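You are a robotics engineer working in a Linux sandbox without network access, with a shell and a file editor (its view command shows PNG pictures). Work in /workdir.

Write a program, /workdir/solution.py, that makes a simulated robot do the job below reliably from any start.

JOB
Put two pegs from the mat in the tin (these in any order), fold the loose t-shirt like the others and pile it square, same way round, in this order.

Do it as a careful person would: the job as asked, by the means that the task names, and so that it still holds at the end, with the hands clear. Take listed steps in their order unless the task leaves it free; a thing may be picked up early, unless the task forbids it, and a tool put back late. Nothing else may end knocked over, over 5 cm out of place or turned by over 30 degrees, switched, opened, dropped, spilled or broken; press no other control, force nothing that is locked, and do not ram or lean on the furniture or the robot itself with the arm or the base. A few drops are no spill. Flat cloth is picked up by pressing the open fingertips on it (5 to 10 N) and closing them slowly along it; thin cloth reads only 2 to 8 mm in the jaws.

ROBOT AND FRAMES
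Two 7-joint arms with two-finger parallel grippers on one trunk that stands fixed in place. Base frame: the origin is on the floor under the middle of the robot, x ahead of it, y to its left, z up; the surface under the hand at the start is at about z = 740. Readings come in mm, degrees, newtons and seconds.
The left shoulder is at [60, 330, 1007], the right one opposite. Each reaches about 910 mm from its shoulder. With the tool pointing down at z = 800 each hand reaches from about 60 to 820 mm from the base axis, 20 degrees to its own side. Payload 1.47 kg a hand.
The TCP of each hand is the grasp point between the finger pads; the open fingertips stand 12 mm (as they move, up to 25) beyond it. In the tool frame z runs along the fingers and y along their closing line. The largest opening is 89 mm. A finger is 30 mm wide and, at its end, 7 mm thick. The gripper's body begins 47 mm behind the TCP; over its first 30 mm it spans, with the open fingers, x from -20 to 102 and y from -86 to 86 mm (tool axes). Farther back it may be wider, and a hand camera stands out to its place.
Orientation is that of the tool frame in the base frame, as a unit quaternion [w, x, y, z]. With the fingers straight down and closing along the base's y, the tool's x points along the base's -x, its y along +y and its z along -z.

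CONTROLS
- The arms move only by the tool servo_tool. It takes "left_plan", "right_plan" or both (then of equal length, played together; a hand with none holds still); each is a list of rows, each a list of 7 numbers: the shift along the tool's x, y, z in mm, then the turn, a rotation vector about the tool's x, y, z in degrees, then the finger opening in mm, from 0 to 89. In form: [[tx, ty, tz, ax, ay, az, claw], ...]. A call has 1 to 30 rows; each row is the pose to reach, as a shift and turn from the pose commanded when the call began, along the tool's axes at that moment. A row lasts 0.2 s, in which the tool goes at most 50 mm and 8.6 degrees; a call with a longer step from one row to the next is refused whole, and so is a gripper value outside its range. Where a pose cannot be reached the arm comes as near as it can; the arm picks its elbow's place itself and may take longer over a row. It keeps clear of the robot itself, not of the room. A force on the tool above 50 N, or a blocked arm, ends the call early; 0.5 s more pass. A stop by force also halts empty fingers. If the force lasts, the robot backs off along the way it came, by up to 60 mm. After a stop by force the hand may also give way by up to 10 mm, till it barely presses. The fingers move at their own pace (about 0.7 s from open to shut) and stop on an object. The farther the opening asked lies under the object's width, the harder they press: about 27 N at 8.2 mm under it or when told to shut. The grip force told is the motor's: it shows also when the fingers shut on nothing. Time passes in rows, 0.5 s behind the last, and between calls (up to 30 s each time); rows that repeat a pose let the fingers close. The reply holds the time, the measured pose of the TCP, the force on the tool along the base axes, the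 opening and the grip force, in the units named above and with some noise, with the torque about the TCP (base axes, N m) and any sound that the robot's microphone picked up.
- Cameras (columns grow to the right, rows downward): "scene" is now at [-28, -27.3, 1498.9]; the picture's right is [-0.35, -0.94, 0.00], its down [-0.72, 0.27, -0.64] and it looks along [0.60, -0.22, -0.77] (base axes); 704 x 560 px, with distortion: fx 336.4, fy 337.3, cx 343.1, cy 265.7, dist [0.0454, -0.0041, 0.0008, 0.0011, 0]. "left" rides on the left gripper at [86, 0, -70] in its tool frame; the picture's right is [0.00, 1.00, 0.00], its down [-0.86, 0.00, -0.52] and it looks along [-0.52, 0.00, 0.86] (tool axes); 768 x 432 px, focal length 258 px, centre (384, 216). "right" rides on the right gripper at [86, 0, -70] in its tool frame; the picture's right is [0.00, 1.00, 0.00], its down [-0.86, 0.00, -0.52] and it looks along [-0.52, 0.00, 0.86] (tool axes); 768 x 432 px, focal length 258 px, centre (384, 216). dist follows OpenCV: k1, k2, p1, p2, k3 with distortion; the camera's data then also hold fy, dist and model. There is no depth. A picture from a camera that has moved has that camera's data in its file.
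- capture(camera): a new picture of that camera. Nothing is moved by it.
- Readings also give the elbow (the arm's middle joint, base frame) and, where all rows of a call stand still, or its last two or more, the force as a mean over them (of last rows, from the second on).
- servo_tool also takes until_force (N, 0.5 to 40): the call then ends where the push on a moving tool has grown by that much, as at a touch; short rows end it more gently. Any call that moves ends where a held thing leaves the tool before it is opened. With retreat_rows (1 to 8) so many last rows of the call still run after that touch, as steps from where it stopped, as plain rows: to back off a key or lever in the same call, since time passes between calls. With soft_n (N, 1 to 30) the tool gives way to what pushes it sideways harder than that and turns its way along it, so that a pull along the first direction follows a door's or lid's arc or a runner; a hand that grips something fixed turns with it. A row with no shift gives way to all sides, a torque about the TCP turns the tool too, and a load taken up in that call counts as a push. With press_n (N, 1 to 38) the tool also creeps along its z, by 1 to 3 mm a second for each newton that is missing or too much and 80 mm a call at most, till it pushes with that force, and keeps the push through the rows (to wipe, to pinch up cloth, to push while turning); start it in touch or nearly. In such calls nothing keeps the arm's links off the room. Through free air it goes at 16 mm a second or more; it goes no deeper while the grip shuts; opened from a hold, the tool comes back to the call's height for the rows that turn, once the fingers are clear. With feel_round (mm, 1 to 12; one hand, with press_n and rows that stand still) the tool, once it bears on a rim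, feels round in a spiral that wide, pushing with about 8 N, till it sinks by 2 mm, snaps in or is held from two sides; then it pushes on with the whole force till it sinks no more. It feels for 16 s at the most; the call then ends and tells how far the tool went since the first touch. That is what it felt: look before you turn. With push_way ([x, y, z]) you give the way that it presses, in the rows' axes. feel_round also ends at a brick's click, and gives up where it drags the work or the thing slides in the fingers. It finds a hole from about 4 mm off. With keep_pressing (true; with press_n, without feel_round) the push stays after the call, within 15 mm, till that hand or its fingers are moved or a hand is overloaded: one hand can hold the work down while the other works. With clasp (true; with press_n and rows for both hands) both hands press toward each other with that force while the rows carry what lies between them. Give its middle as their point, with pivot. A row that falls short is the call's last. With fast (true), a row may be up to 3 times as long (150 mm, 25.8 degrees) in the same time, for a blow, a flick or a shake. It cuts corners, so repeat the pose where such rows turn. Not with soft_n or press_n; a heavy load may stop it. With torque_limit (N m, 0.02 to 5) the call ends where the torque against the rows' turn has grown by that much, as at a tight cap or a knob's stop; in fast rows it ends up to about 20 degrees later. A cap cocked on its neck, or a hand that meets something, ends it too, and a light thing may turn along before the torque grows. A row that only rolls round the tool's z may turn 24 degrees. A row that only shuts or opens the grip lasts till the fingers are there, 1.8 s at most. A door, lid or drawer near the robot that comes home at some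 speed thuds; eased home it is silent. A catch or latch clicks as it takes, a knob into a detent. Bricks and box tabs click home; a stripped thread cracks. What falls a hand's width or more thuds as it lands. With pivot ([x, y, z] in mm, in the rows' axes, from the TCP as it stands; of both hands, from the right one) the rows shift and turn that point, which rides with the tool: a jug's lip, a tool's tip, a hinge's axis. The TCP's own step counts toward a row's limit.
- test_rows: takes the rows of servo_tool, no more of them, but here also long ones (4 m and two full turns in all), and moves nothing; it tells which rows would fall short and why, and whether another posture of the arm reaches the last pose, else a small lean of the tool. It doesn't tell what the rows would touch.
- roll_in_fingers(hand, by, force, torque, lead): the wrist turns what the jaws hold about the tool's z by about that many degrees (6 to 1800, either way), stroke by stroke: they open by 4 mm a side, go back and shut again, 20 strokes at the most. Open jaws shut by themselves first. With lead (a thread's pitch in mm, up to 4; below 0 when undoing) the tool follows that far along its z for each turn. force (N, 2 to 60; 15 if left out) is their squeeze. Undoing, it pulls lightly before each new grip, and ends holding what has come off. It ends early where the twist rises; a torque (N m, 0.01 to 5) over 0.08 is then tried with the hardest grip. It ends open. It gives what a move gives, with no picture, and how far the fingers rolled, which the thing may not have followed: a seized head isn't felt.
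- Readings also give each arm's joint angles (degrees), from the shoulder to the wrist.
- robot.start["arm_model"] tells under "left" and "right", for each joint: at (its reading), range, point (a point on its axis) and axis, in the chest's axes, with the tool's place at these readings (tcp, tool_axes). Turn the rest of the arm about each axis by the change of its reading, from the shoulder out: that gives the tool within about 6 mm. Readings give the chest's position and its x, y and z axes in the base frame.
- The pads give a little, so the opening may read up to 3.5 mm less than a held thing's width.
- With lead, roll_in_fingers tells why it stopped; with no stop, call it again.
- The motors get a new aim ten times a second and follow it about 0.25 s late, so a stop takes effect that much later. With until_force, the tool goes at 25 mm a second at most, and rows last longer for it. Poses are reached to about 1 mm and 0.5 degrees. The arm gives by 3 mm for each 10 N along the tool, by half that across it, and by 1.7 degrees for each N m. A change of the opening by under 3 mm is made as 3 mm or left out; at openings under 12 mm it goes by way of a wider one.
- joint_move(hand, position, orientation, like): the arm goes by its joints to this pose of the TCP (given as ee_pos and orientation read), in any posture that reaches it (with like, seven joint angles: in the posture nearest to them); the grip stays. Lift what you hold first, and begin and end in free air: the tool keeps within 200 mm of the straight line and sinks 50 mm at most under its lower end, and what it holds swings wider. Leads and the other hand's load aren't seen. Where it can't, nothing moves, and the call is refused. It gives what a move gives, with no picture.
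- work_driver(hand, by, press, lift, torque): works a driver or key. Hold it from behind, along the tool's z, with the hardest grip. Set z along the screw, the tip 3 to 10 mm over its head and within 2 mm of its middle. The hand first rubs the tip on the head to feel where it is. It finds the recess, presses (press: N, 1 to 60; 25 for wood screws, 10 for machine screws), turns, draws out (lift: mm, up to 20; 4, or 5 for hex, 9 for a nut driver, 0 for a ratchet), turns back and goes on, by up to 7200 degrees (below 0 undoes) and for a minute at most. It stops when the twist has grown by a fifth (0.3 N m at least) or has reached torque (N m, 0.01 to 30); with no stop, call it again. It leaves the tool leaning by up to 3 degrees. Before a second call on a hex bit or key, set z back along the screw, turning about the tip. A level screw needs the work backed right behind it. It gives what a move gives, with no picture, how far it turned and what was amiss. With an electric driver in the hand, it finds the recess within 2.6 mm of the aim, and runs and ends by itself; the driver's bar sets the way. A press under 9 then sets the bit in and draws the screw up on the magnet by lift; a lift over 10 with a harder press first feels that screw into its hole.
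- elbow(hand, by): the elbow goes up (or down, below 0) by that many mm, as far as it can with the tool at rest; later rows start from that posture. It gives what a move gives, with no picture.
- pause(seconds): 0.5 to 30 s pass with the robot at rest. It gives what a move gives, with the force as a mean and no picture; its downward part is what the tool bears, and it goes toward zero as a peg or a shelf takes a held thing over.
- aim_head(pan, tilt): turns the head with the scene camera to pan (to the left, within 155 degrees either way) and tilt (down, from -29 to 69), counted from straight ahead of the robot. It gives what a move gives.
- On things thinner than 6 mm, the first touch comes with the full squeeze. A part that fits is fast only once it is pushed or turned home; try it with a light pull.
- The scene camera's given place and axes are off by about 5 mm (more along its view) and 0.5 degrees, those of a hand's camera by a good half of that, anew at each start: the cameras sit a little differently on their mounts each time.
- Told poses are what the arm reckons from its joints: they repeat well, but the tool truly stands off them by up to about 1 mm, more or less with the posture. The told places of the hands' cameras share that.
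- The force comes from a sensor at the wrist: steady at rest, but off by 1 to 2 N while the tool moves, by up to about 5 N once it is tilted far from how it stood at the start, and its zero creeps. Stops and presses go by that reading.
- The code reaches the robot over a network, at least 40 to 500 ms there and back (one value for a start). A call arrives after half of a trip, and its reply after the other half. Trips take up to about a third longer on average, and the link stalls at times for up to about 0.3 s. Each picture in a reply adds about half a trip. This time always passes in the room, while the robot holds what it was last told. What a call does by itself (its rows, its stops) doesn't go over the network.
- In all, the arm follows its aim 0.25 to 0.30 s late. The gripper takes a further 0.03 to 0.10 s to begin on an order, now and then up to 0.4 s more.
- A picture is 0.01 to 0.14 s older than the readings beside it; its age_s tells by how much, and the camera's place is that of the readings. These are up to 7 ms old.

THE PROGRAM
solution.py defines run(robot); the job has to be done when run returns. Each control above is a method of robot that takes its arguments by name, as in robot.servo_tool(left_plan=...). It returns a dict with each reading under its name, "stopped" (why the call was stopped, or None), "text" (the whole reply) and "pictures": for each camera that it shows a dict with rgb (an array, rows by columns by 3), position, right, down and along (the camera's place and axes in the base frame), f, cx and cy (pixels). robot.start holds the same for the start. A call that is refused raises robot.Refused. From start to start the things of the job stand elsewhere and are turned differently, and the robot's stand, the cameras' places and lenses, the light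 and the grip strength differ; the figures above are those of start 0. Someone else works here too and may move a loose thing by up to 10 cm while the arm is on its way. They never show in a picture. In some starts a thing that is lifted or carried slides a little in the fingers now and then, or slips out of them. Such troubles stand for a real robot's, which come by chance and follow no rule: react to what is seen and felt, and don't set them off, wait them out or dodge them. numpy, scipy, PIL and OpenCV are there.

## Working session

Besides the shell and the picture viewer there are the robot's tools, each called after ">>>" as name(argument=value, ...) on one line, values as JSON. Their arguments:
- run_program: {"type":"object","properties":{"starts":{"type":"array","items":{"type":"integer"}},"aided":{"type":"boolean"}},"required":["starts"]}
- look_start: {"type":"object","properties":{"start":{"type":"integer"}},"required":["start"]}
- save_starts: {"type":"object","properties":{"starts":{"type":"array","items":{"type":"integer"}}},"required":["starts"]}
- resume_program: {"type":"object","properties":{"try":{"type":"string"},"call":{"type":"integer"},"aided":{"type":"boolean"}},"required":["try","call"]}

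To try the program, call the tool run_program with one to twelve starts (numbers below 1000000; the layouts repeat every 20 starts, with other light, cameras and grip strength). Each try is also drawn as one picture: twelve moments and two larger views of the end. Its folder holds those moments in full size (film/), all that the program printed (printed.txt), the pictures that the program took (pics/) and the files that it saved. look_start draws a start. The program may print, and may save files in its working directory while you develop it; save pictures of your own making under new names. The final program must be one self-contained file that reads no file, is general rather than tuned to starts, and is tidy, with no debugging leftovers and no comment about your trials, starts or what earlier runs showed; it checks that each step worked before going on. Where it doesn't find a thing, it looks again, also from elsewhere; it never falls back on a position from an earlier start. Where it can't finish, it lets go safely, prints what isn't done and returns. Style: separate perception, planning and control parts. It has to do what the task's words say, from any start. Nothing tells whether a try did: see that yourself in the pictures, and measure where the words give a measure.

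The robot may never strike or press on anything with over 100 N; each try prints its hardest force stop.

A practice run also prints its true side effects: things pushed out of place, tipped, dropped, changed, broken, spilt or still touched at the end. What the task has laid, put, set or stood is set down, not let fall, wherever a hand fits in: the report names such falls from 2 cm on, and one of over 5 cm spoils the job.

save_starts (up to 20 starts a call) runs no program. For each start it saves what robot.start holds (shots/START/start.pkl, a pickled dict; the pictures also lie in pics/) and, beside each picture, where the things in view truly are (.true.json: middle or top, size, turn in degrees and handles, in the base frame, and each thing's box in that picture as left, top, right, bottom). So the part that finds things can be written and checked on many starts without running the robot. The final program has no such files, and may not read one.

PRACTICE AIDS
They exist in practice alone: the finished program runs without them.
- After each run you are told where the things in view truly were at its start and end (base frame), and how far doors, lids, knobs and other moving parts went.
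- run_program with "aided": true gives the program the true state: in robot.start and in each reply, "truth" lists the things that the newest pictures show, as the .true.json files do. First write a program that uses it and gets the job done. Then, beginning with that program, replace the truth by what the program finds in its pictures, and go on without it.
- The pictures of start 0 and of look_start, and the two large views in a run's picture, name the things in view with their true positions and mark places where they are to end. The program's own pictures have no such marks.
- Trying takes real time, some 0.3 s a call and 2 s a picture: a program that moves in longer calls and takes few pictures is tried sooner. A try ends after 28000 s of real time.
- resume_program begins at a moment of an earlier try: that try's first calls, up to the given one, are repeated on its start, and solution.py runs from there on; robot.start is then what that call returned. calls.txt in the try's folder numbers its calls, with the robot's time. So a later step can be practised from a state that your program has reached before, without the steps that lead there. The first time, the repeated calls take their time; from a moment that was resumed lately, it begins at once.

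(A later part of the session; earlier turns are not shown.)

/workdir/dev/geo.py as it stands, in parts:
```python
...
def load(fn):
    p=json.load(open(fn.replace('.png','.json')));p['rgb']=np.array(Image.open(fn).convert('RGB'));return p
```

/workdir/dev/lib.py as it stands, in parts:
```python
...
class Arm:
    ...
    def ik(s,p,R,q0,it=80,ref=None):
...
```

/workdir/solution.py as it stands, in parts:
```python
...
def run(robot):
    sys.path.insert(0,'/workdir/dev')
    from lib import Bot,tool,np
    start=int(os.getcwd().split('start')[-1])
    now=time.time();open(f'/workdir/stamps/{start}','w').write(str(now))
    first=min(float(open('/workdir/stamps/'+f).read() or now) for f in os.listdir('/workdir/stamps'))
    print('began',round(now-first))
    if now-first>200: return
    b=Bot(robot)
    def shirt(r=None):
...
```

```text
shut 105 14.7 [445.2, -360.9, 775.3] 7.2 [-1.3, -0.4, 6.7] None ([[444.0, -360.0, 741.0], [519.0, -342.0, 741.0], [541.0, -463.0, 741.0], [463.0, -290.0, 743.0]], [616.0, -417.0, 742.0], 0.17)
up 145 18.1 [399.7, -347.4, 1327.6] 3.2 [-0.3, 0.7, -0.5] None ([[388.0, -325.0, 1102.0], [446.0, -415.0, 1002.0], [447.0, -350.0, 945.0], [338.0, -352.0, 1110.0]], [384.0, -355.0, 1046.0], 0.11)
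{'name': 'green t-shirt', 'centre': [421.0, -351.0, 1140.0], 'corners': [[328.0, -364.0, 1122.0], [449.0, -427.0, 1029.0], [518.0, -313.0, 1081.0], [414.0, -272.0, 1097.0]], 'top_z': 1319.0, 'own_corners': [[389.0, -330.0, 1103.0], [461.0, -413.0, 1003.0], [452.0, -349.0, 946.0], [341.0, -359.0, 1110.0]], 'lies_open': 0.11, 'neck': [387.0, -361.0, 1046.0]}
laid 213 24.2 [350.8, -551.9, 790.4] 3.2 [0.0, 0.3, 0.2] None ([[481.0, -435.0, 742.0], [667.0, -459.0, 755.0], [659.0, -380.0, 741.0], [422.0, -488.0, 743.0]], [556.0, -394.0, 741.0], 0.27)
{'name': 'green t-shirt', 'centre': [493.0, -466.0, 761.0], 'corners': [[334.0, -508.0, 747.0], [362.0, -562.0, 758.0], [667.0, -459.0, 755.0], [663.0, -368.0, 746.0]], 'top_z': 806.0, 'own_corners': [[481.0, -435.0, 742.0], [667.0, -459.0, 755.0], [659.0, -380.0, 741.0], [422.0, -488.0, 743.0]], 'lies_open': 0.27, 'neck': [556.0, -394.0, 741.0]}
[end] real 218 t 24.2 right [350.8, -551.9, 790.4] F [0.0, 0.3, 0.2] gap 3.2 g 28.3 q [-129.4, -15.7, 95.6, 149.0, 29.7, 33.0, 124.6] stop None

start 12: the program ran to its end; ended at 23 s after 8 calls; force stops 0; side effects: te tee is still touched; picture: runs/004_start12/film.png
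truly, at the start (base frame, mm): peg middle [382.0, -42.0, 756.0], turned -91.0 degrees; tin top [549.0, -13.0, 752.0], turned -80.0 degrees; peg middle [441.0, -32.0, 756.0], turned -66.0 degrees; green t-shirt middle [524.0, -365.0, 775.0], its own corners (two of the hem, then the upper outer ends) [[444.0, -360.0, 742.0], [519.0, -342.0, 741.0], [541.0, -463.0, 741.0], [463.0, -292.0, 743.0]], the middle of its top edge [615.0, -418.0, 741.0], 17% lying open; tin middle [549.0, -13.0, 768.0], turned -80.0 degrees; mat middle [480.0, -25.0, 744.0], turned -80.0 degrees
truly, at the end (base frame, mm): peg middle [382.0, -42.0, 756.0], turned -91.0 degrees; tin top [549.0, -13.0, 752.0], turned -80.0 degrees; peg middle [441.0, -32.0, 756.0], turned -66.0 degrees; green t-shirt middle [456.0, -470.0, 763.0], its own corners (two of the hem, then the upper outer ends) [[497.0, -476.0, 742.0], [525.0, -421.0, 750.0], [543.0, -395.0, 741.0], [453.0, -415.0, 744.0]], the middle of its top edge [545.0, -466.0, 773.0], 21% lying open; folded green t-shirt middle [530.0, -807.0, 758.0], turned -77.0 degrees; folded green t-shirt middle [520.0, -820.0, 779.0], turned -74.0 degrees; cream linen board middle [525.0, -816.0, 744.0], turned -75.0 degrees; tin middle [549.0, -13.0, 768.0], turned -80.0 degrees; mat middle [480.0, -25.0, 744.0], turned -80.0 degrees
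began 34
[above] real 5 t 5.8 left [476.6, 57.4, 1084.0] F [0.0, 0.6, -0.1] gap 88.9 g 0.1 q [162.8, -96.3, -36.3, 100.0, -85.9, 126.3, -175.4] stop None
[above] real 5 t 5.8 right [481.2, -323.1, 970.3] F [0.2, 0.0, -0.2] gap 47.3 g 0.0 q [61.0, -16.8, -55.5, 125.8, -15.2, 64.8, -79.2] stop None
shut 68 13.1 [541.5, -346.9, 845.0] 4.8 [0.0, 0.2, 0.2] None ([[443.0, -360.0, 742.0], [519.0, -342.0, 741.0], [541.0, -463.0, 741.0], [463.0, -292.0, 743.0]], [615.0, -418.0, 741.0], 0.17)
up 98 16.6 [398.6, -350.8, 1330.3] 3.3 [0.3, -0.3, -1.1] None ([[366.0, -394.0, 1034.0], [395.0, -328.0, 1073.0], [415.0, -321.0, 1046.0], [330.0, -328.0, 1029.0]], [484.0, -317.0, 1109.0], 0.12)
{'name': 'green t-shirt', 'centre': [399.0, -338.0, 1157.0], 'corners': [[325.0, -386.0, 1102.0], [380.0, -434.0, 1074.0], [491.0, -327.0, 1112.0], [399.0, -233.0, 1081.0]], 'top_z': 1316.0, 'own_corners': [[366.0, -394.0, 1034.0], [397.0, -328.0, 1073.0], [417.0, -324.0, 1046.0], [332.0, -327.0, 1028.0]], 'lies_open': 0.12, 'neck': [485.0, -322.0, 1110.0]}
laid 164 22.3 [349.3, -549.5, 789.7] 3.3 [0.5, 0.3, 0.1] None ([[497.0, -476.0, 742.0], [525.0, -421.0, 750.0], [543.0, -395.0, 741.0], [453.0, -415.0, 744.0]], [545.0, -466.0, 773.0], 0.21)
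{'name': 'green t-shirt', 'centre': [456.0, -470.0, 763.0], 'corners': [[341.0, -527.0, 759.0], [408.0, -579.0, 760.0], [555.0, -395.0, 750.0], [473.0, -327.0, 768.0]], 'top_z': 803.0, 'own_corners': [[497.0, -476.0, 742.0], [525.0, -421.0, 750.0], [543.0, -395.0, 741.0], [453.0, -415.0, 744.0]], 'lies_open': 0.21, 'neck': [545.0, -466.0, 773.0]}
[end] real 169 t 22.3 right [349.3, -549.5, 789.7] F [0.5, 0.3, 0.1] gap 3.3 g 28.2 q [50.0, 8.5, -84.9, 150.4, 17.5, 30.0, -142.7] stop None

start 16: the program ran to its end; ended at 20 s after 9 calls; force stops 0; side effects: te tee is still touched; picture: runs/004_start16/film.png
truly, at the start (base frame, mm): peg middle [503.0, -19.0, 756.0], turned -78.0 degrees; tin top [612.0, -23.0, 752.0], turned -92.0 degrees; peg middle [443.0, -17.0, 756.0], turned -103.0 degrees; green t-shirt middle [524.0, -365.0, 775.0], its own corners (two of the hem, then the upper outer ends) [[444.0, -360.0, 742.0], [519.0, -342.0, 741.0], [541.0, -463.0, 741.0], [463.0, -292.0, 743.0]], the middle of its top edge [615.0, -418.0, 741.0], 17% lying open; mat middle [543.0, -20.0, 744.0], turned -92.0 degrees; tin middle [612.0, -23.0, 768.0], turned -92.0 degrees
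truly, at the end (base frame, mm): peg middle [503.0, -19.0, 756.0], turned -78.0 degrees; tin top [612.0, -23.0, 752.0], turned -92.0 degrees; peg middle [443.0, -17.0, 756.0], turned -103.0 degrees; green t-shirt middle [446.0, -440.0, 765.0], its own corners (two of the hem, then the upper outer ends) [[417.0, -497.0, 746.0], [422.0, -455.0, 757.0], [347.0, -549.0, 771.0], [527.0, -274.0, 744.0]], the middle of its top edge [515.0, -415.0, 749.0], 27% lying open; folded green t-shirt middle [538.0, -817.0, 758.0], turned -80.0 degrees; folded green t-shirt middle [527.0, -830.0, 779.0], turned -78.0 degrees; cream linen board middle [532.0, -826.0, 744.0], turned -79.0 degrees; mat middle [543.0, -20.0, 744.0], turned -92.0 degrees; tin middle [612.0, -23.0, 768.0], turned -92.0 degrees
began 0
[above] real 5 t 4.8 left [480.7, 61.4, 1082.4] F [0.0, -0.1, -0.8] gap 88.7 g 0.0 q [-14.9, 98.5, 146.7, 100.0, -88.9, 129.3, -175.3] stop None
[above] real 5 t 4.8 right [541.0, -463.9, 899.4] F [0.4, -0.1, 0.0] gap 59.9 g 0.1 q [45.0, 22.0, -66.0, 115.5, 23.9, 57.7, -132.5] stop None
near 8 6.0 [541.2, -462.7, 780.7] 59.9 [0.1, -0.2, 0.6] None ([[444.0, -360.0, 742.0], [519.0, -342.0, 741.0], [541.0, -463.0, 741.0], [463.0, -292.0, 743.0]], [615.0, -418.0, 741.0], 0.17)
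touch 23 7.7 [541.4, -462.9, 764.6] 59.9 [-0.1, 0.0, 1.8] stopped in row 3 (right hand): the force on the tool changed by as much as was asked; the commanded pose now lies on the row's line, as far along as the tool got ([[444.0, -360.0, 742.0], [519.0, -342.0, 741.0], [541.0, -463.0, 741.0], [463.0, -292.0, 743.0]], [615.0, -418.0, 741.0], 0.17)
shut 48 10.3 [541.0, -462.9, 767.6] 7.6 [-0.8, 0.7, 8.4] None ([[444.0, -360.0, 742.0], [519.0, -343.0, 741.0], [540.0, -460.0, 748.0], [463.0, -292.0, 743.0]], [615.0, -418.0, 741.0], 0.17)
up 97 13.8 [403.6, -347.8, 1327.3] 7.6 [-0.2, 0.1, -0.7] None ([[366.0, -335.0, 1155.0], [386.0, -321.0, 1205.0], [402.0, -345.0, 1308.0], [318.0, -247.0, 946.0]], [366.0, -340.0, 1076.0], 0.12)
{'name': 'green t-shirt', 'centre': [401.0, -301.0, 1178.0], 'corners': [[301.0, -264.0, 1032.0], [304.0, -368.0, 1160.0], [457.0, -335.0, 1165.0], [465.0, -241.0, 1186.0]], 'top_z': 1340.0, 'own_corners': [[372.0, -331.0, 1153.0], [391.0, -319.0, 1204.0], [402.0, -344.0, 1308.0], [335.0, -258.0, 941.0]], 'lies_open': 0.11, 'neck': [379.0, -341.0, 1075.0]}
laid 164 19.8 [348.8, -551.4, 790.3] 7.6 [0.1, 0.1, -0.2] None ([[417.0, -497.0, 746.0], [422.0, -455.0, 757.0], [347.0, -549.0, 771.0], [527.0, -274.0, 744.0]], [515.0, -415.0, 749.0], 0.27)
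{'name': 'green t-shirt', 'centre': [446.0, -440.0, 765.0], 'corners': [[320.0, -468.0, 762.0], [348.0, -562.0, 774.0], [607.0, -354.0, 751.0], [525.0, -254.0, 744.0]], 'top_z': 815.0, 'own_corners': [[417.0, -497.0, 746.0], [422.0, -455.0, 757.0], [347.0, -549.0, 771.0], [527.0, -274.0, 744.0]], 'lies_open': 0.27, 'neck': [515.0, -415.0, 749.0]}
[end] real 170 t 19.8 right [348.8, -551.4, 790.3] F [0.1, 0.1, -0.2] gap 7.6 g 21.1 q [47.2, 5.0, -83.2, 150.4, 10.0, 29.4, -144.3] stop None

start 17: the program ran to its end; ended at 13 s after 9 calls; force stops 0; side effects: none; picture: runs/004_start17/film.png
truly, at the start (base frame, mm): peg middle [516.0, -81.0, 756.0], turned -61.0 degrees; tin top [623.0, -52.0, 752.0], turned -75.0 degrees; peg middle [459.0, -97.0, 756.0], turned -86.0 degrees; green t-shirt middle [524.0, -365.0, 775.0], its own corners (two of the hem, then the upper outer ends) [[444.0, -360.0, 742.0], [519.0, -342.0, 741.0], [541.0, -463.0, 741.0], [463.0, -292.0, 743.0]], the middle of its top edge [615.0, -418.0, 741.0], 17% lying open; mat middle [555.0, -70.0, 744.0], turned -75.0 degrees; tin middle [623.0, -52.0, 768.0], turned -75.0 degrees
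truly, at the end (base frame, mm): peg middle [516.0, -81.0, 756.0], turned -61.0 degrees; tin top [623.0, -52.0, 752.0], turned -75.0 degrees; peg middle [459.0, -97.0, 756.0], turned -86.0 degrees; green t-shirt middle [524.0, -365.0, 775.0], its own corners (two of the hem, then the upper outer ends) [[444.0, -360.0, 742.0], [519.0, -342.0, 741.0], [541.0, -463.0, 741.0], [463.0, -292.0, 743.0]], the middle of its top edge [615.0, -418.0, 741.0], 17% lying open; mat middle [555.0, -70.0, 744.0], turned -75.0 degrees; tin middle [623.0, -52.0, 768.0], turned -75.0 degrees
began 0
[above] real 3 t 2.7 left [442.1, 53.3, 1094.4] F [0.2, 0.6, 0.0] gap 88.8 g 0.0 q [116.8, -33.0, -64.8, 107.8, -26.3, 76.0, -175.5] stop None
[above] real 3 t 2.7 right [459.3, -296.6, 906.5] F [-0.2, 0.1, -0.2] gap 59.5 g 0.0 q [-112.9, -115.9, 51.4, 129.0, 89.2, 135.0, 175.4] stop None
near 4 3.5 [458.2, -296.6, 896.5] 59.5 [0.1, -0.1, 0.1] None ([[444.0, -360.0, 742.0], [519.0, -342.0, 741.0], [541.0, -463.0, 741.0], [463.0, -292.0, 743.0]], [615.0, -418.0, 741.0], 0.17)
touch 5 4.8 [457.9, -298.2, 887.9] 59.5 [-0.1, 0.0, 0.1] None ([[444.0, -360.0, 742.0], [519.0, -342.0, 741.0], [541.0, -463.0, 741.0], [463.0, -292.0, 743.0]], [615.0, -418.0, 741.0], 0.17)
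shut 8 6.6 [457.4, -298.5, 882.9] 0.0 [0.0, -0.2, 0.3] None ([[444.0, -360.0, 742.0], [519.0, -342.0, 741.0], [541.0, -463.0, 741.0], [463.0, -292.0, 743.0]], [615.0, -418.0, 741.0], 0.17)
up 12 10.2 [402.7, -346.8, 1310.5] 0.0 [0.0, -0.1, 0.1] None ([[444.0, -360.0, 742.0], [519.0, -342.0, 741.0], [541.0, -463.0, 741.0], [463.0, -292.0, 743.0]], [615.0, -418.0, 741.0], 0.17)
{'name': 'green t-shirt', 'centre': [524.0, -365.0, 775.0], 'corners': [[416.0, -297.0, 744.0], [496.0, -465.0, 746.0], [622.0, -430.0, 750.0], [562.0, -280.0, 750.0]], 'top_z': 867.0, 'own_corners': [[444.0, -360.0, 742.0], [519.0, -342.0, 741.0], [541.0, -463.0, 741.0], [463.0, -292.0, 743.0]], 'lies_open': 0.17, 'neck': [615.0, -418.0, 741.0]}
laid 18 12.8 [485.4, -350.5, 1225.9] 0.0 [0.1, -0.2, -0.2] None ([[444.0, -360.0, 742.0], [519.0, -342.0, 741.0], [541.0, -463.0, 741.0], [463.0, -292.0, 743.0]], [615.0, -418.0, 741.0], 0.17)
{'name': 'green t-shirt', 'centre': [524.0, -365.0, 775.0], 'corners': [[416.0, -297.0, 744.0], [496.0, -465.0, 746.0], [622.0, -430.0, 750.0], [562.0, -280.0, 750.0]], 'top_z': 867.0, 'own_corners': [[444.0, -360.0, 742.0], [519.0, -342.0, 741.0], [541.0, -463.0, 741.0], [463.0, -292.0, 743.0]], 'lies_open': 0.17, 'neck': [615.0, -418.0, 741.0]}
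[end] real 19 t 12.8 right [485.4, -350.5, 1225.9] F [0.1, -0.2, -0.2] gap 0.0 g 17.9 q [-151.0, -67.9, 26.7, 66.4, 88.0, 155.8, 175.1] stop None

start 19: the program ran to its end; ended at 21 s after 9 calls; force stops 0; side effects: te tee is still touched; picture: runs/004_start19/film.png
truly, at the start (base frame, mm): peg middle [409.0, -8.0, 756.0], turned -107.0 degrees; tin top [578.0, -26.0, 752.0], turned -96.0 degrees; peg middle [469.0, -14.0, 756.0], turned -82.0 degrees; green t-shirt middle [524.0, -365.0, 775.0], its own corners (two of the hem, then the upper outer ends) [[444.0, -360.0, 742.0], [519.0, -342.0, 741.0], [541.0, -463.0, 741.0], [463.0, -292.0, 743.0]], the middle of its top edge [615.0, -418.0, 741.0], 17% lying open; mat middle [509.0, -19.0, 744.0], turned -96.0 degrees; tin middle [578.0, -26.0, 768.0], turned -96.0 degrees
truly, at the end (base frame, mm): peg middle [409.0, -8.0, 756.0], turned -107.0 degrees; tin top [578.0, -26.0, 752.0], turned -96.0 degrees; peg middle [469.0, -14.0, 756.0], turned -82.0 degrees; green t-shirt middle [463.0, -482.0, 762.0], its own corners (two of the hem, then the upper outer ends) [[351.0, -550.0, 763.0], [504.0, -508.0, 741.0], [644.0, -369.0, 742.0], [400.0, -480.0, 743.0]], the middle of its top edge [572.0, -436.0, 747.0], 26% lying open; folded green t-shirt middle [539.0, -812.0, 758.0], turned -80.0 degrees; folded green t-shirt middle [528.0, -825.0, 779.0], turned -77.0 degrees; cream linen board middle [533.0, -821.0, 744.0], turned -78.0 degrees; mat middle [509.0, -19.0, 744.0], turned -96.0 degrees; tin middle [578.0, -26.0, 768.0], turned -96.0 degrees
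began 1
[above] real 4 t 4.1 left [468.3, 58.1, 1095.2] F [0.5, -0.5, 0.2] gap 88.8 g 0.0 q [162.9, -95.0, -35.5, 99.7, -84.1, 126.6, -175.3] stop None
[above] real 4 t 4.1 right [444.0, -360.3, 900.2] F [-0.3, -0.2, -0.1] gap 60.0 g 0.1 q [-73.5, -27.6, 65.5, 139.1, 30.2, 57.0, 155.2] stop None
near 8 5.5 [444.5, -359.7, 780.2] 60.0 [0.0, 0.2, 0.6] None ([[444.0, -360.0, 742.0], [519.0, -342.0, 741.0], [541.0, -463.0, 741.0], [463.0, -292.0, 743.0]], [615.0, -418.0, 742.0], 0.17)
touch 27 7.2 [444.5, -359.9, 769.8] 60.5 [0.3, 0.1, 3.0] stopped in row 3 (right hand): the force on the tool changed by as much as was asked; the commanded pose now lies on the row's line, as far along as the tool got ([[444.0, -360.0, 742.0], [519.0, -343.0, 741.0], [541.0, -463.0, 741.0], [463.0, -292.0, 742.0]], [616.0, -417.0, 742.0], 0.17)
shut 77 10.7 [444.8, -360.0, 772.1] 8.5 [0.8, -0.1, 5.4] None ([[444.0, -362.0, 745.0], [522.0, -347.0, 743.0], [541.0, -463.0, 741.0], [456.0, -308.0, 743.0]], [616.0, -417.0, 742.0], 0.16)
up 121 14.2 [400.4, -349.6, 1327.2] 8.0 [-0.2, 0.1, -0.8] None ([[401.0, -351.0, 1300.0], [392.0, -414.0, 1082.0], [506.0, -331.0, 998.0], [358.0, -387.0, 1143.0]], [443.0, -367.0, 1085.0], 0.1)
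{'name': 'green t-shirt', 'centre': [438.0, -350.0, 1198.0], 'corners': [[346.0, -393.0, 1154.0], [513.0, -406.0, 1137.0], [545.0, -298.0, 1089.0], [398.0, -293.0, 1132.0]], 'top_z': 1361.0, 'own_corners': [[401.0, -352.0, 1300.0], [396.0, -413.0, 1081.0], [506.0, -327.0, 998.0], [358.0, -386.0, 1142.0]], 'lies_open': 0.1, 'neck': [445.0, -366.0, 1084.0]}
laid 211 20.4 [350.9, -549.5, 789.8] 8.0 [0.4, 0.2, -0.1] None ([[351.0, -550.0, 763.0], [504.0, -508.0, 741.0], [644.0, -369.0, 742.0], [400.0, -480.0, 743.0]], [572.0, -436.0, 747.0], 0.26)
{'name': 'green t-shirt', 'centre': [463.0, -482.0, 762.0], 'corners': [[319.0, -541.0, 760.0], [383.0, -599.0, 772.0], [648.0, -370.0, 749.0], [571.0, -335.0, 757.0]], 'top_z': 827.0, 'own_corners': [[351.0, -550.0, 763.0], [504.0, -508.0, 741.0], [644.0, -369.0, 742.0], [399.0, -480.0, 743.0]], 'lies_open': 0.26, 'neck': [572.0, -436.0, 747.0]}
[end] real 217 t 20.4 right [350.9, -549.5, 789.8] F [0.4, 0.2, -0.1] gap 8.0 g 27.1 q [-128.3, -15.9, 95.1, 149.3, 30.0, 32.9, 124.8] stop None

start 4: the program ran to its end; ended at 12 s after 8 calls; force stops 0; side effects: none; picture: runs/004_start4/film.png
truly, at the start (base frame, mm): peg middle [388.0, -92.0, 756.0], turned -72.0 degrees; tin top [537.0, -11.0, 752.0], turned -61.0 degrees; peg middle [441.0, -64.0, 756.0], turned -47.0 degrees; green t-shirt middle [506.0, -385.0, 775.0], its own corners (two of the hem, then the upper outer ends) [[587.0, -390.0, 742.0], [511.0, -408.0, 741.0], [489.0, -287.0, 741.0], [567.0, -458.0, 743.0]], the middle of its top edge [415.0, -332.0, 741.0], 17% lying open; tin middle [537.0, -11.0, 768.0], turned -61.0 degrees; mat middle [476.0, -45.0, 744.0], turned -61.0 degrees
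truly, at the end (base frame, mm): peg middle [388.0, -92.0, 756.0], turned -72.0 degrees; tin top [537.0, -11.0, 752.0], turned -61.0 degrees; peg middle [441.0, -64.0, 756.0], turned -47.0 degrees; green t-shirt middle [506.0, -385.0, 775.0], its own corners (two of the hem, then the upper outer ends) [[587.0, -390.0, 742.0], [511.0, -408.0, 741.0], [489.0, -287.0, 741.0], [567.0, -458.0, 743.0]], the middle of its top edge [415.0, -332.0, 741.0], 17% lying open; tin middle [537.0, -11.0, 768.0], turned -61.0 degrees; mat middle [476.0, -45.0, 744.0], turned -61.0 degrees
began 1
[above] real 4 t 5.2 left [475.7, 38.8, 1098.2] F [0.0, 0.0, -0.1] gap 88.8 g 0.0 q [-39.5, 61.0, 115.9, 98.5, -53.6, 92.3, -175.5] stop None
[above] real 4 t 5.2 right [455.4, -397.2, 999.3] F [0.1, -0.1, 0.1] gap 75.3 g 0.0 q [-147.6, -111.9, 29.8, 116.9, 86.1, 152.4, 175.5] stop None
shut 8 8.7 [455.1, -397.7, 996.4] 0.0 [0.0, -0.1, 0.1] None ([[587.0, -390.0, 742.0], [511.0, -408.0, 741.0], [489.0, -287.0, 741.0], [567.0, -458.0, 743.0]], [415.0, -332.0, 741.0], 0.17)
up 9 9.6 [456.1, -397.6, 995.1] 0.0 [0.0, 0.0, 0.1] None ([[587.0, -390.0, 742.0], [511.0, -408.0, 741.0], [489.0, -287.0, 741.0], [567.0, -458.0, 743.0]], [415.0, -332.0, 741.0], 0.17)
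{'name': 'green t-shirt', 'centre': [506.0, -385.0, 775.0], 'corners': [[408.0, -319.0, 750.0], [468.0, -470.0, 750.0], [615.0, -453.0, 744.0], [534.0, -285.0, 746.0]], 'top_z': 867.0, 'own_corners': [[587.0, -390.0, 742.0], [511.0, -408.0, 741.0], [489.0, -287.0, 741.0], [567.0, -458.0, 743.0]], 'lies_open': 0.17, 'neck': [415.0, -332.0, 741.0]}
laid 14 11.6 [452.7, -374.4, 1121.1] 0.0 [0.3, 0.1, 0.1] None ([[587.0, -390.0, 742.0], [511.0, -408.0, 741.0], [489.0, -287.0, 741.0], [567.0, -458.0, 743.0]], [415.0, -332.0, 741.0], 0.17)
{'name': 'green t-shirt', 'centre': [506.0, -385.0, 775.0], 'corners': [[408.0, -319.0, 750.0], [468.0, -470.0, 750.0], [615.0, -453.0, 744.0], [534.0, -285.0, 746.0]], 'top_z': 867.0, 'own_corners': [[587.0, -390.0, 742.0], [511.0, -408.0, 741.0], [489.0, -287.0, 741.0], [567.0, -458.0, 743.0]], 'lies_open': 0.17, 'neck': [415.0, -332.0, 741.0]}
[end] real 16 t 11.6 right [452.7, -374.4, 1121.1] F [0.3, 0.1, 0.1] gap 0.0 g 20.9 q [-149.6, -91.1, 24.0, 97.1, 77.3, 155.3, 175.5] stop None
```

```bash
cd /workdir && cat > dev/mont.py <<'E'
import sys,cv2,numpy as np
from PIL import Image
def mont(items,out='/workdir/pics/t.jpg',cols=4,w=480):
    ims=[]
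    for it in items:
        lab,im=it if isinstance(it,tuple) else (it.replace('/workdir/','').replace('runs/','').replace('pics/',''),it)
        if isinstance(im,str): im=np.array(Image.open(im).convert('RGB'))
        im=cv2.resize(im,(w,int(im.shape[0]*w/im.shape[1])),interpolation=cv2.INTER_AREA if im.shape[1]>w else cv2.INTER_CUBIC)
        cv2.putText(im,lab,(3,12),0,0.42,(0,0,0),3);cv2.putText(im,lab,(3,12),0,0.42,(255,255,0),1);ims.append(im)
    rows=[]
    for i in range(0,len(ims),cols):
        r=ims[i:i+cols];h=max(a.shape[0] for a in r);R=np.zeros((h,w*cols,3),np.uint8)
        for j,a in enumerate(r): R[:a.shape[0],j*w:(j+1)*w]=a
        rows.append(R)
    Image.fromarray(np.vstack(rows)).save(out,quality=88)
if __name__=='__main__':
    mont(sys.argv[3:],cols=int(sys.argv[1]),w=int(sys.argv[2]))
E
ls runs/004_start5/pics; python3 dev/mont.py 3 560 $(for s in 5 10 2; do ls runs/004_start$s/pics/*.png | tail -3; done)
```

```text
000_left.json
000_left.png
000_right.json
000_right.png
000_scene.json
000_scene.png
008_scene.json
008_scene.png
009_left.json
009_left.png
012_left.json
012_left.png
```

View /workdir/pics/t.jpg

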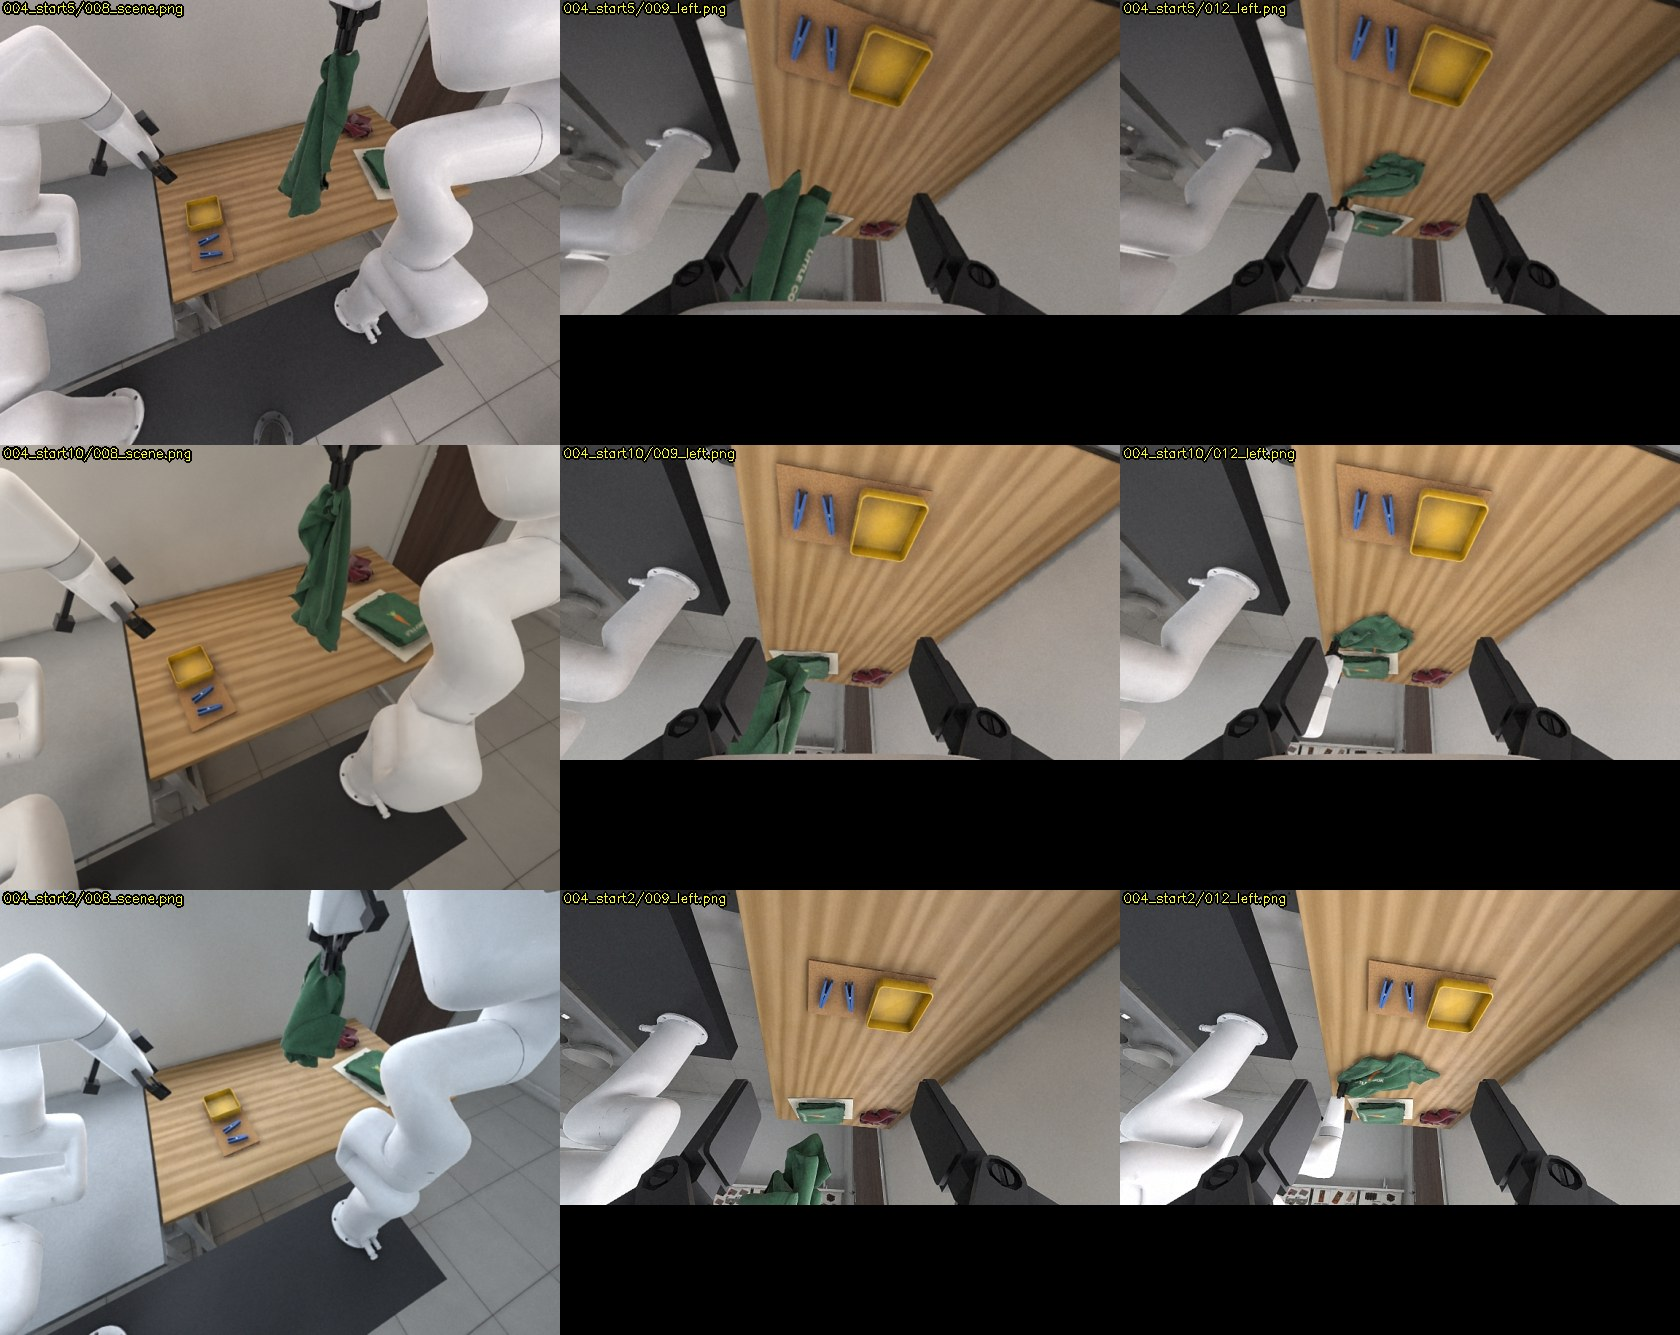

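```bash
cd /workdir
cat > dev/base.py <<'E'
import math
import cv2
import numpy as np
from scipy import ndimage
from scipy.spatial.transform import Rotation

HANDS = ("left", "right")
TABLE_Z = 740.0
SHOULDER = {"left": np.array([60.0, 330.0, 1007.0]), "right": np.array([60.0, -330.0, 1007.0])}
TOOL_DOWN = np.diag([1.0, -1.0, -1.0])


def unit(v):
    v = np.asarray(v, float)
    return v / max(np.linalg.norm(v), 1e-9)


def way(angle):
    return np.array([math.cos(math.radians(angle)), math.sin(math.radians(angle))])


def heading(v):
    return math.degrees(math.atan2(v[1], v[0]))


def wrap(angle, period=360.0):
    return (angle + period / 2) % period - period / 2


def across(v):
    return np.array([-v[1], v[0]])


def at(xy, z):
    return np.array([xy[0], xy[1], z], float)


def lean_matrix(lean):
    return Rotation.from_rotvec([lean[1], -lean[0], 0.0], degrees=True).as_matrix()


def tool_matrix(yaw, lean):
    return lean_matrix(lean) @ Rotation.from_euler("z", yaw, degrees=True).as_matrix() @ TOOL_DOWN


def tip_length(opening):
    return 25.0 - 13.0 * ((opening + 10.0) ** 2 - 100.0) / 9701.0


def wrist_distance(hand, point, lean):
    along = lean_matrix(lean) @ [0.0, 0.0, -1.0]
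    d = point - 247.0 * along - SHOULDER[hand]
    axial = d @ along
    return math.hypot(np.linalg.norm(d - axial * along) - 76.0, axial)


def reach_lean(hand, point, limit=622.0):
    out = unit((point - SHOULDER[hand])[:2])
    leans = [a * out for a in range(0, 91, 3)]
    for lean in leans:
        if wrist_distance(hand, point, lean) <= limit:
            return lean
    return min(leans, key=lambda lean: wrist_distance(hand, point, lean))


def natural_yaw(hand, point):
    return heading(np.asarray(point[:2]) - SHOULDER[hand][:2])


def jaw_yaw(hand, point, closing, prefer=None):
    """Yaw at which the jaws close along the heading `closing`."""
    middle = natural_yaw(hand, point)
    first = middle + wrap(closing + 90.0 - middle, 180.0)
    if prefer is None:
        return first
    return min((y for y in (first - 180, first, first + 180) if abs(y - middle) < 140), key=lambda y: abs(y - prefer))


class Arms:
    def __init__(self, robot):
        self.robot = robot
        self.reply = robot.start
        self.claw = {h: 89.0 if self.reply[h + "_grasp_force"] < 3 else 0.0 for h in HANDS}
        self.claw = {h: min(c, self.gap(h)) for h, c in self.claw.items()}

    def position(self, hand):
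        return np.array(self.reply[hand + "_ee_pos"], float)

    def matrix(self, hand):
        w, x, y, z = self.reply[hand + "_orientation"]
        return Rotation.from_quat([x, y, z, w]).as_matrix()

    def gap(self, hand):
        return self.reply[hand + "_finger_gap"]

    def force(self, hand):
        return np.array(self.reply[hand + "_ft_force"], float)

    def state(self, hand):
        """x, y, z, yaw, lean x, lean y, opening."""
        m = self.matrix(hand)
        lean = unit(m[:2, 2]) * math.degrees(math.acos(np.clip(-m[2, 2], -1, 1)))
        yaw = heading((lean_matrix(lean).T @ m)[:, 0])
        roll = self.reply[hand + "_joint angles"][6]
        guess = natural_yaw(hand, self.position(hand)) + (roll if hand == "left" else -roll)
        return np.r_[self.position(hand), guess + wrap(yaw - guess), lean, self.claw[hand]]

    def _goal(self, hand, state, p=None, yaw=None, lean=None, claw=None, **_):
        goal = state.copy()
        if p is not None:
            goal[:3] = p
        if yaw is not None:
            goal[3] = yaw
        if lean is not None:
            goal[4:6] = reach_lean(hand, goal[:3]) if isinstance(lean, str) else lean
        if claw is not None:
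            goal[6] = claw
        return goal

    def move(self, legs, **options):
        """legs: list of {hand: goal, "step": mm a row, "rows": n}."""
        legs = legs if isinstance(legs, list) else [legs]
        hands = [h for h in HANDS if any(h in leg for leg in legs)]
        scale = 3.0 if options.get("fast") else 1.0
        now = {h: self.state(h) for h in hands}
        path = []
        for leg in legs:
            goal = {h: self._goal(h, now[h], **leg.get(h, {})) for h in hands}
            count = leg.get("rows", 1)
            for h in hands:
                d = goal[h] - now[h]
                turn = math.hypot(d[3], np.linalg.norm(d[4:6]))
                count = max(count, math.ceil(np.linalg.norm(d[:3]) / leg.get("step", 49.0 * scale) - 1e-6),
                            math.ceil(turn / (7.6 * scale)))
            path += [{h: now[h] + (goal[h] - now[h]) * (i + 1) / count for h in hands} for i in range(count)]
            now = goal
        for first in range(0, len(path), 28):
            part = path[first:first + 28]
            self.reply = self.robot.servo_tool(**{h + "_plan": self._rows(h, [s[h] for s in part]) for h in hands}, **options)
            for h in hands:
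                self.claw[h] = part[-1][h][6]
            if self.reply["stopped"]:
                break
        return self.reply

    def _rows(self, hand, states):
        origin, frame = self.position(hand), self.matrix(hand)
        rows = []
        for s in states:
            turn = Rotation.from_matrix(frame.T @ tool_matrix(s[3], s[4:6])).as_rotvec(degrees=True)
            rows.append([float(v) for v in (*(frame.T @ (s[:3] - origin)), *turn, np.clip(s[6], 0, 89))])
        return rows

    def swing_to(self, hand, point, yaw, lean):
        out = natural_yaw(hand, point)
        sign = -1.0 if hand == "left" else 1.0
        like = [sign * out, 0.0, 0.0, 100.0, 0.0, 70.0, sign * (out - yaw)]
        x, y, z, w = Rotation.from_matrix(tool_matrix(yaw, lean)).as_quat()
        self.reply = self.robot.joint_move(hand=hand, position=[float(v) for v in point],
                                           orientation=[float(v) for v in (w, x, y, z)], like=[float(v) for v in like])

    def picture(self, camera):
        self.shot = self.robot.capture(camera=camera)
        return self.shot["pictures"][camera]


# ---- perception
GRID_X, GRID_Y, CELL = 1000.0, 300.0, 2.0
GRID_SHAPE = (430, 700)


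def project(picture, points):
    d = np.asarray(points, float) - picture["position"]
    depth = np.maximum(d @ np.asarray(picture["along"]), 1e-3)
    x, y = d @ np.asarray(picture["right"]) / depth, d @ np.asarray(picture["down"]) / depth
    if "dist" in picture:
        k1, k2, p1, p2, k3 = picture["dist"]
        r2 = np.minimum(x * x + y * y, 4.0)
        k = 1 + k1 * r2 + k2 * r2 ** 2 + k3 * r2 ** 3
        x, y = x * k + 2 * p1 * x * y + p2 * (r2 + 2 * x * x), y * k + p1 * (r2 + 2 * y * y) + 2 * p2 * x * y
    return np.stack([x * picture["f"] + picture["cx"], y * picture.get("fy", picture["f"]) + picture["cy"]], -1)


def rays(picture, pixels):
    matrix = np.array([[picture["f"], 0, picture["cx"]], [0, picture.get("fy", picture["f"]), picture["cy"]], [0, 0, 1.0]])
    flat = cv2.undistortPoints(np.asarray(pixels, float).reshape(-1, 1, 2), matrix, np.asarray(picture.get("dist", np.zeros(5)), float))[:, 0]
    return flat[:, :1] * picture["right"] + flat[:, 1:] * picture["down"] + picture["along"]


def to_world(cells):
    cells = np.asarray(cells, float)
    return np.stack([GRID_X - cells[..., 1] * CELL, GRID_Y - cells[..., 0] * CELL], -1)


def to_cells(points):
    points = np.asarray(points, float)
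    return np.stack([(GRID_Y - points[..., 1]) / CELL, (GRID_X - points[..., 0]) / CELL], -1)


GRID = to_world(np.stack(np.meshgrid(np.arange(GRID_SHAPE[1]), np.arange(GRID_SHAPE[0])), -1))


def top_view(picture, z, image=None):
    pixels = project(picture, np.dstack([GRID, np.full(GRID_SHAPE, z)])).clip(-1e4, 1e4).astype(np.float32)
    return cv2.remap(np.ascontiguousarray(picture["rgb"] if image is None else image), pixels, None, cv2.INTER_LINEAR)


def green(rgb):
    r, g, b = np.moveaxis(cv2.GaussianBlur(rgb, (0, 0), 0.8).astype(np.float32), -1, 0)
    return (g > 1.16 * r + 2) & (g > 1.02 * b)


def largest(mask):
    labels, count = ndimage.label(mask)
    if not count:
        return mask
    return labels == 1 + np.argmax(np.bincount(labels.ravel())[1:])
E
cat > dev/ex.py <<'E'
import os,time,json,traceback
from base import *
from PIL import Image
class X(Arms):
    def __init__(s,robot):
        super().__init__(robot);s.t0=time.time();s.f=open('log.txt','a',buffering=1);s.n=0
        s.start=int(os.getcwd().split('start')[-1].split('_')[0]) if 'start' in os.getcwd() else 0
        s.truth=None;s.shot={}
    def log(s,*a): print(f'[{time.time()-s.t0:.0f}|{s.reply["time"]}]',*a,file=s.f)
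    def shirt(s,r=None):
        for t in (r or s.reply).get('truth',[]):
            if t['name']=='green t-shirt': s.truth=t
        return s.truth
    def move(s,legs,tag='',**o):
        r=super().move(legs,**o);t=s.shirt()
        hs=[h for h in HANDS if any(h in l for l in (legs if isinstance(legs,list) else [legs]))]
        s.log(tag,*[f"{h[0]} {np.round(s.state(h)[:6]).astype(int).tolist()} gap {s.gap(h)} F {s.force(h).tolist()} q {[round(q) for q in r[h+'_joint angles']]};" for h in hs],(r['stopped'] or '')[:60],*[l[:160] for l in r['text'].split('\n') if 'reach' in l or 'sound' in l or 'left the' in l])
        return r
    def snap(s,cam,tag):
        p=s.picture(cam);t=s.shirt(s.shot);s.n+=1
        Image.fromarray(p['rgb']).save(f'v{s.n:02d}_{tag}.png')
        json.dump({**{k:(v.tolist() if hasattr(v,'tolist') else v) for k,v in p.items() if k!='rgb'},'truth':t,'L':s.state('left').tolist(),'R':s.state('right').tolist()},open(f'v{s.n:02d}_{tag}.json','w'))
        if t: s.log('snap',s.n,tag,np.array(t['own_corners']+[t['neck']]).astype(int).tolist(),t['lies_open'],t['top_z'])
        return p
    def pinch(s,picks,w=40,z=TABLE_Z,press=7,clear=80):
        """picks {hand:(xy,closing heading)}"""
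        up={};dn={}
        for h,(xy,cl) in picks.items():
            lean=reach_lean(h,at(xy,z+25));a=np.linalg.norm(lean)
            if a>0: cl=heading(lean)+90 if a>12 else cl
            yaw=jaw_yaw(h,xy,cl,s.state(h)[3]);m=tool_matrix(yaw,lean)
            low=max(abs(m[2,0])*15+abs(m[2,1])*(w/2+7),0)
            p=at(xy,z+7+low)-m[:,2]*tip_length(w)
            if a>12: p[:2]+=unit(lean)*8
            up[h]=dict(p=p+[0,0,clear],yaw=yaw,lean=lean,claw=w);dn[h]=dict(p=p+[0,0,4])
        s.move([up,{'rows':1}],'over',fast=True)
        s.move([dn],'down')
        s.move([{**{h:{} for h in picks},'rows':3},{**{h:dict(claw=0) for h in picks},'rows':3}],'pinch',press_n=press)
    def release(s,hands,w=30,up=70):
        s.move([{h:dict(claw=w) for h in hands},{h:dict(p=s.position(h)+[0,0,up]) for h in hands}],'release')
    def look(s,tag):
        s.move([{'right':dict(p=s.position('right')*[1,1,0]+[0,0,930]),'left':dict(p=s.position('left')*[1,1,0]+[0,0,max(930,s.position('left')[2])])},
                {'right':dict(p=[450,-400,1200],yaw=0,lean=[31,0],claw=89),'left':dict(p=[420,30,1000],lean=[0,0],claw=89)},{'rows':1}],'look',fast=True)
        p=s.snap('right',tag)
        m=green(top_view(p,748))&(GRID[...,1]>-640)
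        return ndimage.binary_fill_holes(largest(m))
    def hang_length(s,h):
        p=s.snap('scene','hang');top=s.position(h)
        m=green(p['rgb']);v,u=np.nonzero(m);d=rays(p,np.c_[u,v]);o=top-p['position']
        k=(d[:,:2]@o[:2])/(d[:,:2]**2).sum(1);P=d*k[:,None]-o
        ok=np.linalg.norm(P[:,:2],axis=1)<130
        L=-np.percentile(P[ok,2],0.3) if ok.sum()>50 else 0
        s.log('hang',L,'true',top[2]-min(c[2] for c in s.truth['own_corners']));return L
    def stretch(s,d0,c,z,n=3):
        def pose(d): return {h:dict(p=np.array([c[0],c[1]+sg*d/2,z]),lean='auto') for h,sg in(('left',1),('right',-1))}
        s.move(pose(d0),'raise')
        d=d0
        for i in range(9):
            T=(s.force('right')[1]-s.force('left')[1])/2
            if T>1.0: break
            d+=25 if T<0.35 else 10
            s.move(pose(d),'stretch')
        s.log('stretched',d);return d
    def lay(s,d,L,mode,yc=-400,xe=330):
        def pose(x,z,**k): return {**{h:dict(p=np.array([x,yc+sg*d/2,z]),lean='auto') for h,sg in(('left',1),('right',-1))},**k}
        z0=TABLE_Z+25
        if mode=='drag':
            s.move([pose(min(xe+L,670),z0+L+10),pose(min(xe+L,670)-30,z0+L*0.75),pose(xe+60,z0+40),pose(xe,z0+15)],'lay',)
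        elif mode=='fling':
            s.move([pose(370,z0+L+20),{'rows':2}],'ready')
            s.move([pose(500,z0+L+20),pose(630,z0+L),pose(650,z0+L-70),pose(580,z0+L*0.5),pose(480,z0+L*0.2),pose(400,z0+30),pose(xe,z0+15),{'rows':1}],'fling',fast=True)
        elif mode=='away':
            s.move([pose(270,z0+L+20),pose(270,z0+L-100),pose(450,z0+120),pose(680,z0+25)],'lay away')
def main(robot,fn):
    x=X(robot)
    try: fn(x)
    except Exception: x.log(traceback.format_exc());print(traceback.format_exc()[-300:])
def e1(x):
    k=x.start%12
    x.swing_to('left',[420,60,1050],-45,[0,0]);x.swing_to('right',[450,-400,1150],0,[31,0]);x.log(x.reply['text'])
    m=x.look('heap');c=GRID[m].mean(0)
    t=x.truth;top=np.array([542,-347.]) if t['centre'][0]>515 else np.array([488,-403.])
    top=top+way(k*30)*[0,20,35][k%3]
    x.move([{'right':dict(p=at(top,920),yaw=0,lean=[0,0],claw=45)},{'right':dict(p=at(top,[835,815,800][k%3]))},{'right':dict(claw=0)}],'grab')
    x.move([{'right':dict(p=at(top,950))},{'right':dict(p=[420,-260,1250],yaw=-30)}],'lift')
    L=x.hang_length('right')
    d=unit([0.45,-1])
    s0=np.array([420,-260.])
    x.move([{'right':dict(p=at(s0,740+L))},{'right':dict(p=at(s0+d*L*0.75,800+L*0.1))},{'right':dict(p=at(s0+d*min(L*0.95,340),785))}],'lay1')
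    held=x.position('right')[:2];x.release(['right'])
    m=x.look('laid1');P=GRID[m];tip=P[np.argmax(np.linalg.norm(P-held,axis=1))]
    inw=unit(P[np.linalg.norm(P-tip,axis=1)<50].mean(0)-tip)
    x.pinch({'right':(tip+inw*20,heading(inw)+90)})
    x.move([{'right':dict(p=at(tip,900))},{'right':dict(p=[420,-260,1320],yaw=-90,lean='auto')}],'lift2')
    L=x.hang_length('right')
    x.move([{'right':dict(p=[440,-270,740+L])},{'right':dict(p=[470,-560,740+L-270],lean=[0,0]),'left':dict(p=[430,-170,960],yaw=-60,lean=way(-60)*25,claw=89)}],'lay2')
    p=x.snap('left','tip')
    m=largest(green(top_view(p,748))&(GRID[...,1]>-480));P=GRID[m];held=x.position('right')[:2]
    tip=P[np.argmax(np.linalg.norm(P-held,axis=1))];inw=unit(P[np.linalg.norm(P-tip,axis=1)<50].mean(0)-tip)
    x.pinch({'left':(tip+inw*20,heading(inw)+90)})
    mode=['drag','fling'][k%2]
    x.move({'left':dict(p=x.position('left')+[0,30,200]),'right':dict(p=x.position('right')+[0,0,50])},'up')
    d=x.stretch(400,[450,-380],1180);x.snap('scene','pair')
    x.lay(d-10,330,mode);x.release(HANDS);m=x.look('pair')
    for stage,idx,d0,L in (('sleeves',(2,3),400,400),('hem',(0,1),240,420)):
        oc=np.array(x.truth['own_corners'])[list(idx),:2];oc=oc[np.argsort(-oc[:,1])];P=GRID[m];picks={}
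        for h,c in zip(HANDS,oc):
            near=P[np.linalg.norm(P-c,axis=1)<50]
            inw=unit(near.mean(0)-c) if len(near) else np.zeros(2)
            picks[h]=(c+inw*20,heading(inw)+90)
        x.log(picks)
        x.pinch({'left':picks['left']});x.move({'left':dict(p=x.position('left')+[0,20,20])})
        x.pinch({'right':picks['right']})
        x.move({h:dict(p=x.position(h)+[0,0,150]) for h in HANDS},'up')
        d=x.stretch(d0,[450,-380],1220);x.snap('scene',stage)
        x.lay(d-10,L,'away' if stage=='hem' and k%4==0 else mode);x.release(HANDS);m=x.look(stage)
E
cat > solution.py <<'E'
import sys
def run(robot):
    sys.path.insert(0,'/workdir/dev')
    import ex
    ex.main(robot,ex.e1)
E
cat > dev/fake.py <<'E'
import pickle,numpy as np,json,os,sys
from scipy.spatial.transform import Rotation as Rot
from lib import Arm
class Fake:
    """kinematic stand-in that only checks the rows"""
    class Refused(Exception): pass
    def __init__(s,n=0):
        s.start=pickle.load(open(f'/workdir/shots/{n}/start.pkl','rb'));s.start['truth']=json.load(open(f'/workdir/shots/{n}/pics/000_right.true.json'))['things']
        s.d=dict(s.start);s.A={h:Arm(s.start['arm_model'][h]) for h in('left','right')}
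    def setp(s,h,p,R,q0=None):
        q,e=s.A[h].ik(p,R,s.d[h+'_joint angles'] if q0 is None else q0,60)
        if e>3: s.d['text']+=f'\n{h} out of reach {e:.0f} at {p.round()}'
        x,y,z,w=Rot.from_matrix(R).as_quat();s.d[h+'_ee_pos']=list(p);s.d[h+'_orientation']=[w,x,y,z];s.d[h+'_joint angles']=list(q)
    def servo_tool(s,left_plan=None,right_plan=None,**k):
        s.d=dict(s.d);s.d['text']='';sc=3 if k.get('fast') else 1
        for h,pl in(('left',left_plan),('right',right_plan)):
            if pl is None: continue
            assert 1<=len(pl)<=30
            w,x,y,z=s.d[h+'_orientation'];R=Rot.from_quat([x,y,z,w]).as_matrix();p=np.array(s.d[h+'_ee_pos']);pr=np.zeros(7)
            for r in np.array(pl):
                assert np.linalg.norm(r[:3]-pr[:3])<=50*sc,(r,pr)
                assert np.degrees((Rot.from_rotvec(r[3:6],degrees=True)*Rot.from_rotvec(pr[3:6],degrees=True).inv()).magnitude())<=8.6*sc,(r,pr)
                s.setp(h,p+R@r[:3],R@Rot.from_rotvec(r[3:6],degrees=True).as_matrix());pr=r
            s.d[h+'_finger_gap']=max(3,r[6])
        s.d['time']=round(s.d['time']+0.7+0.2*len(left_plan or right_plan),1);return s.d
    def joint_move(s,hand,position,orientation,like=None):
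        s.d=dict(s.d);w,x,y,z=orientation;s.setp(hand,np.array(position),Rot.from_quat([x,y,z,w]).as_matrix(),like);return s.d
    def capture(s,camera): return s.start
E
mkdir -p tmp/start1 && cd tmp/start1 && rm -f * && PYTHONPATH=/workdir/dev python3 -c "
import fake,ex
ex.main(fake.Fake(1),ex.e1)"; grep -v stretch log.txt | cut -c1-260 | tail -42
```

```text
Traceback (most recent call last):
  File "<string>", line 2, in <module>
    import fake,ex
  File "/workdir/dev/fake.py", line 3, in <module>
    from lib import Arm
  File "/workdir/dev/lib.py", line 2, in <module>
    import numpy as np, cv2
ModuleNotFoundError: No module named 'cv2'
grep: log.txt: No such file or directory
```

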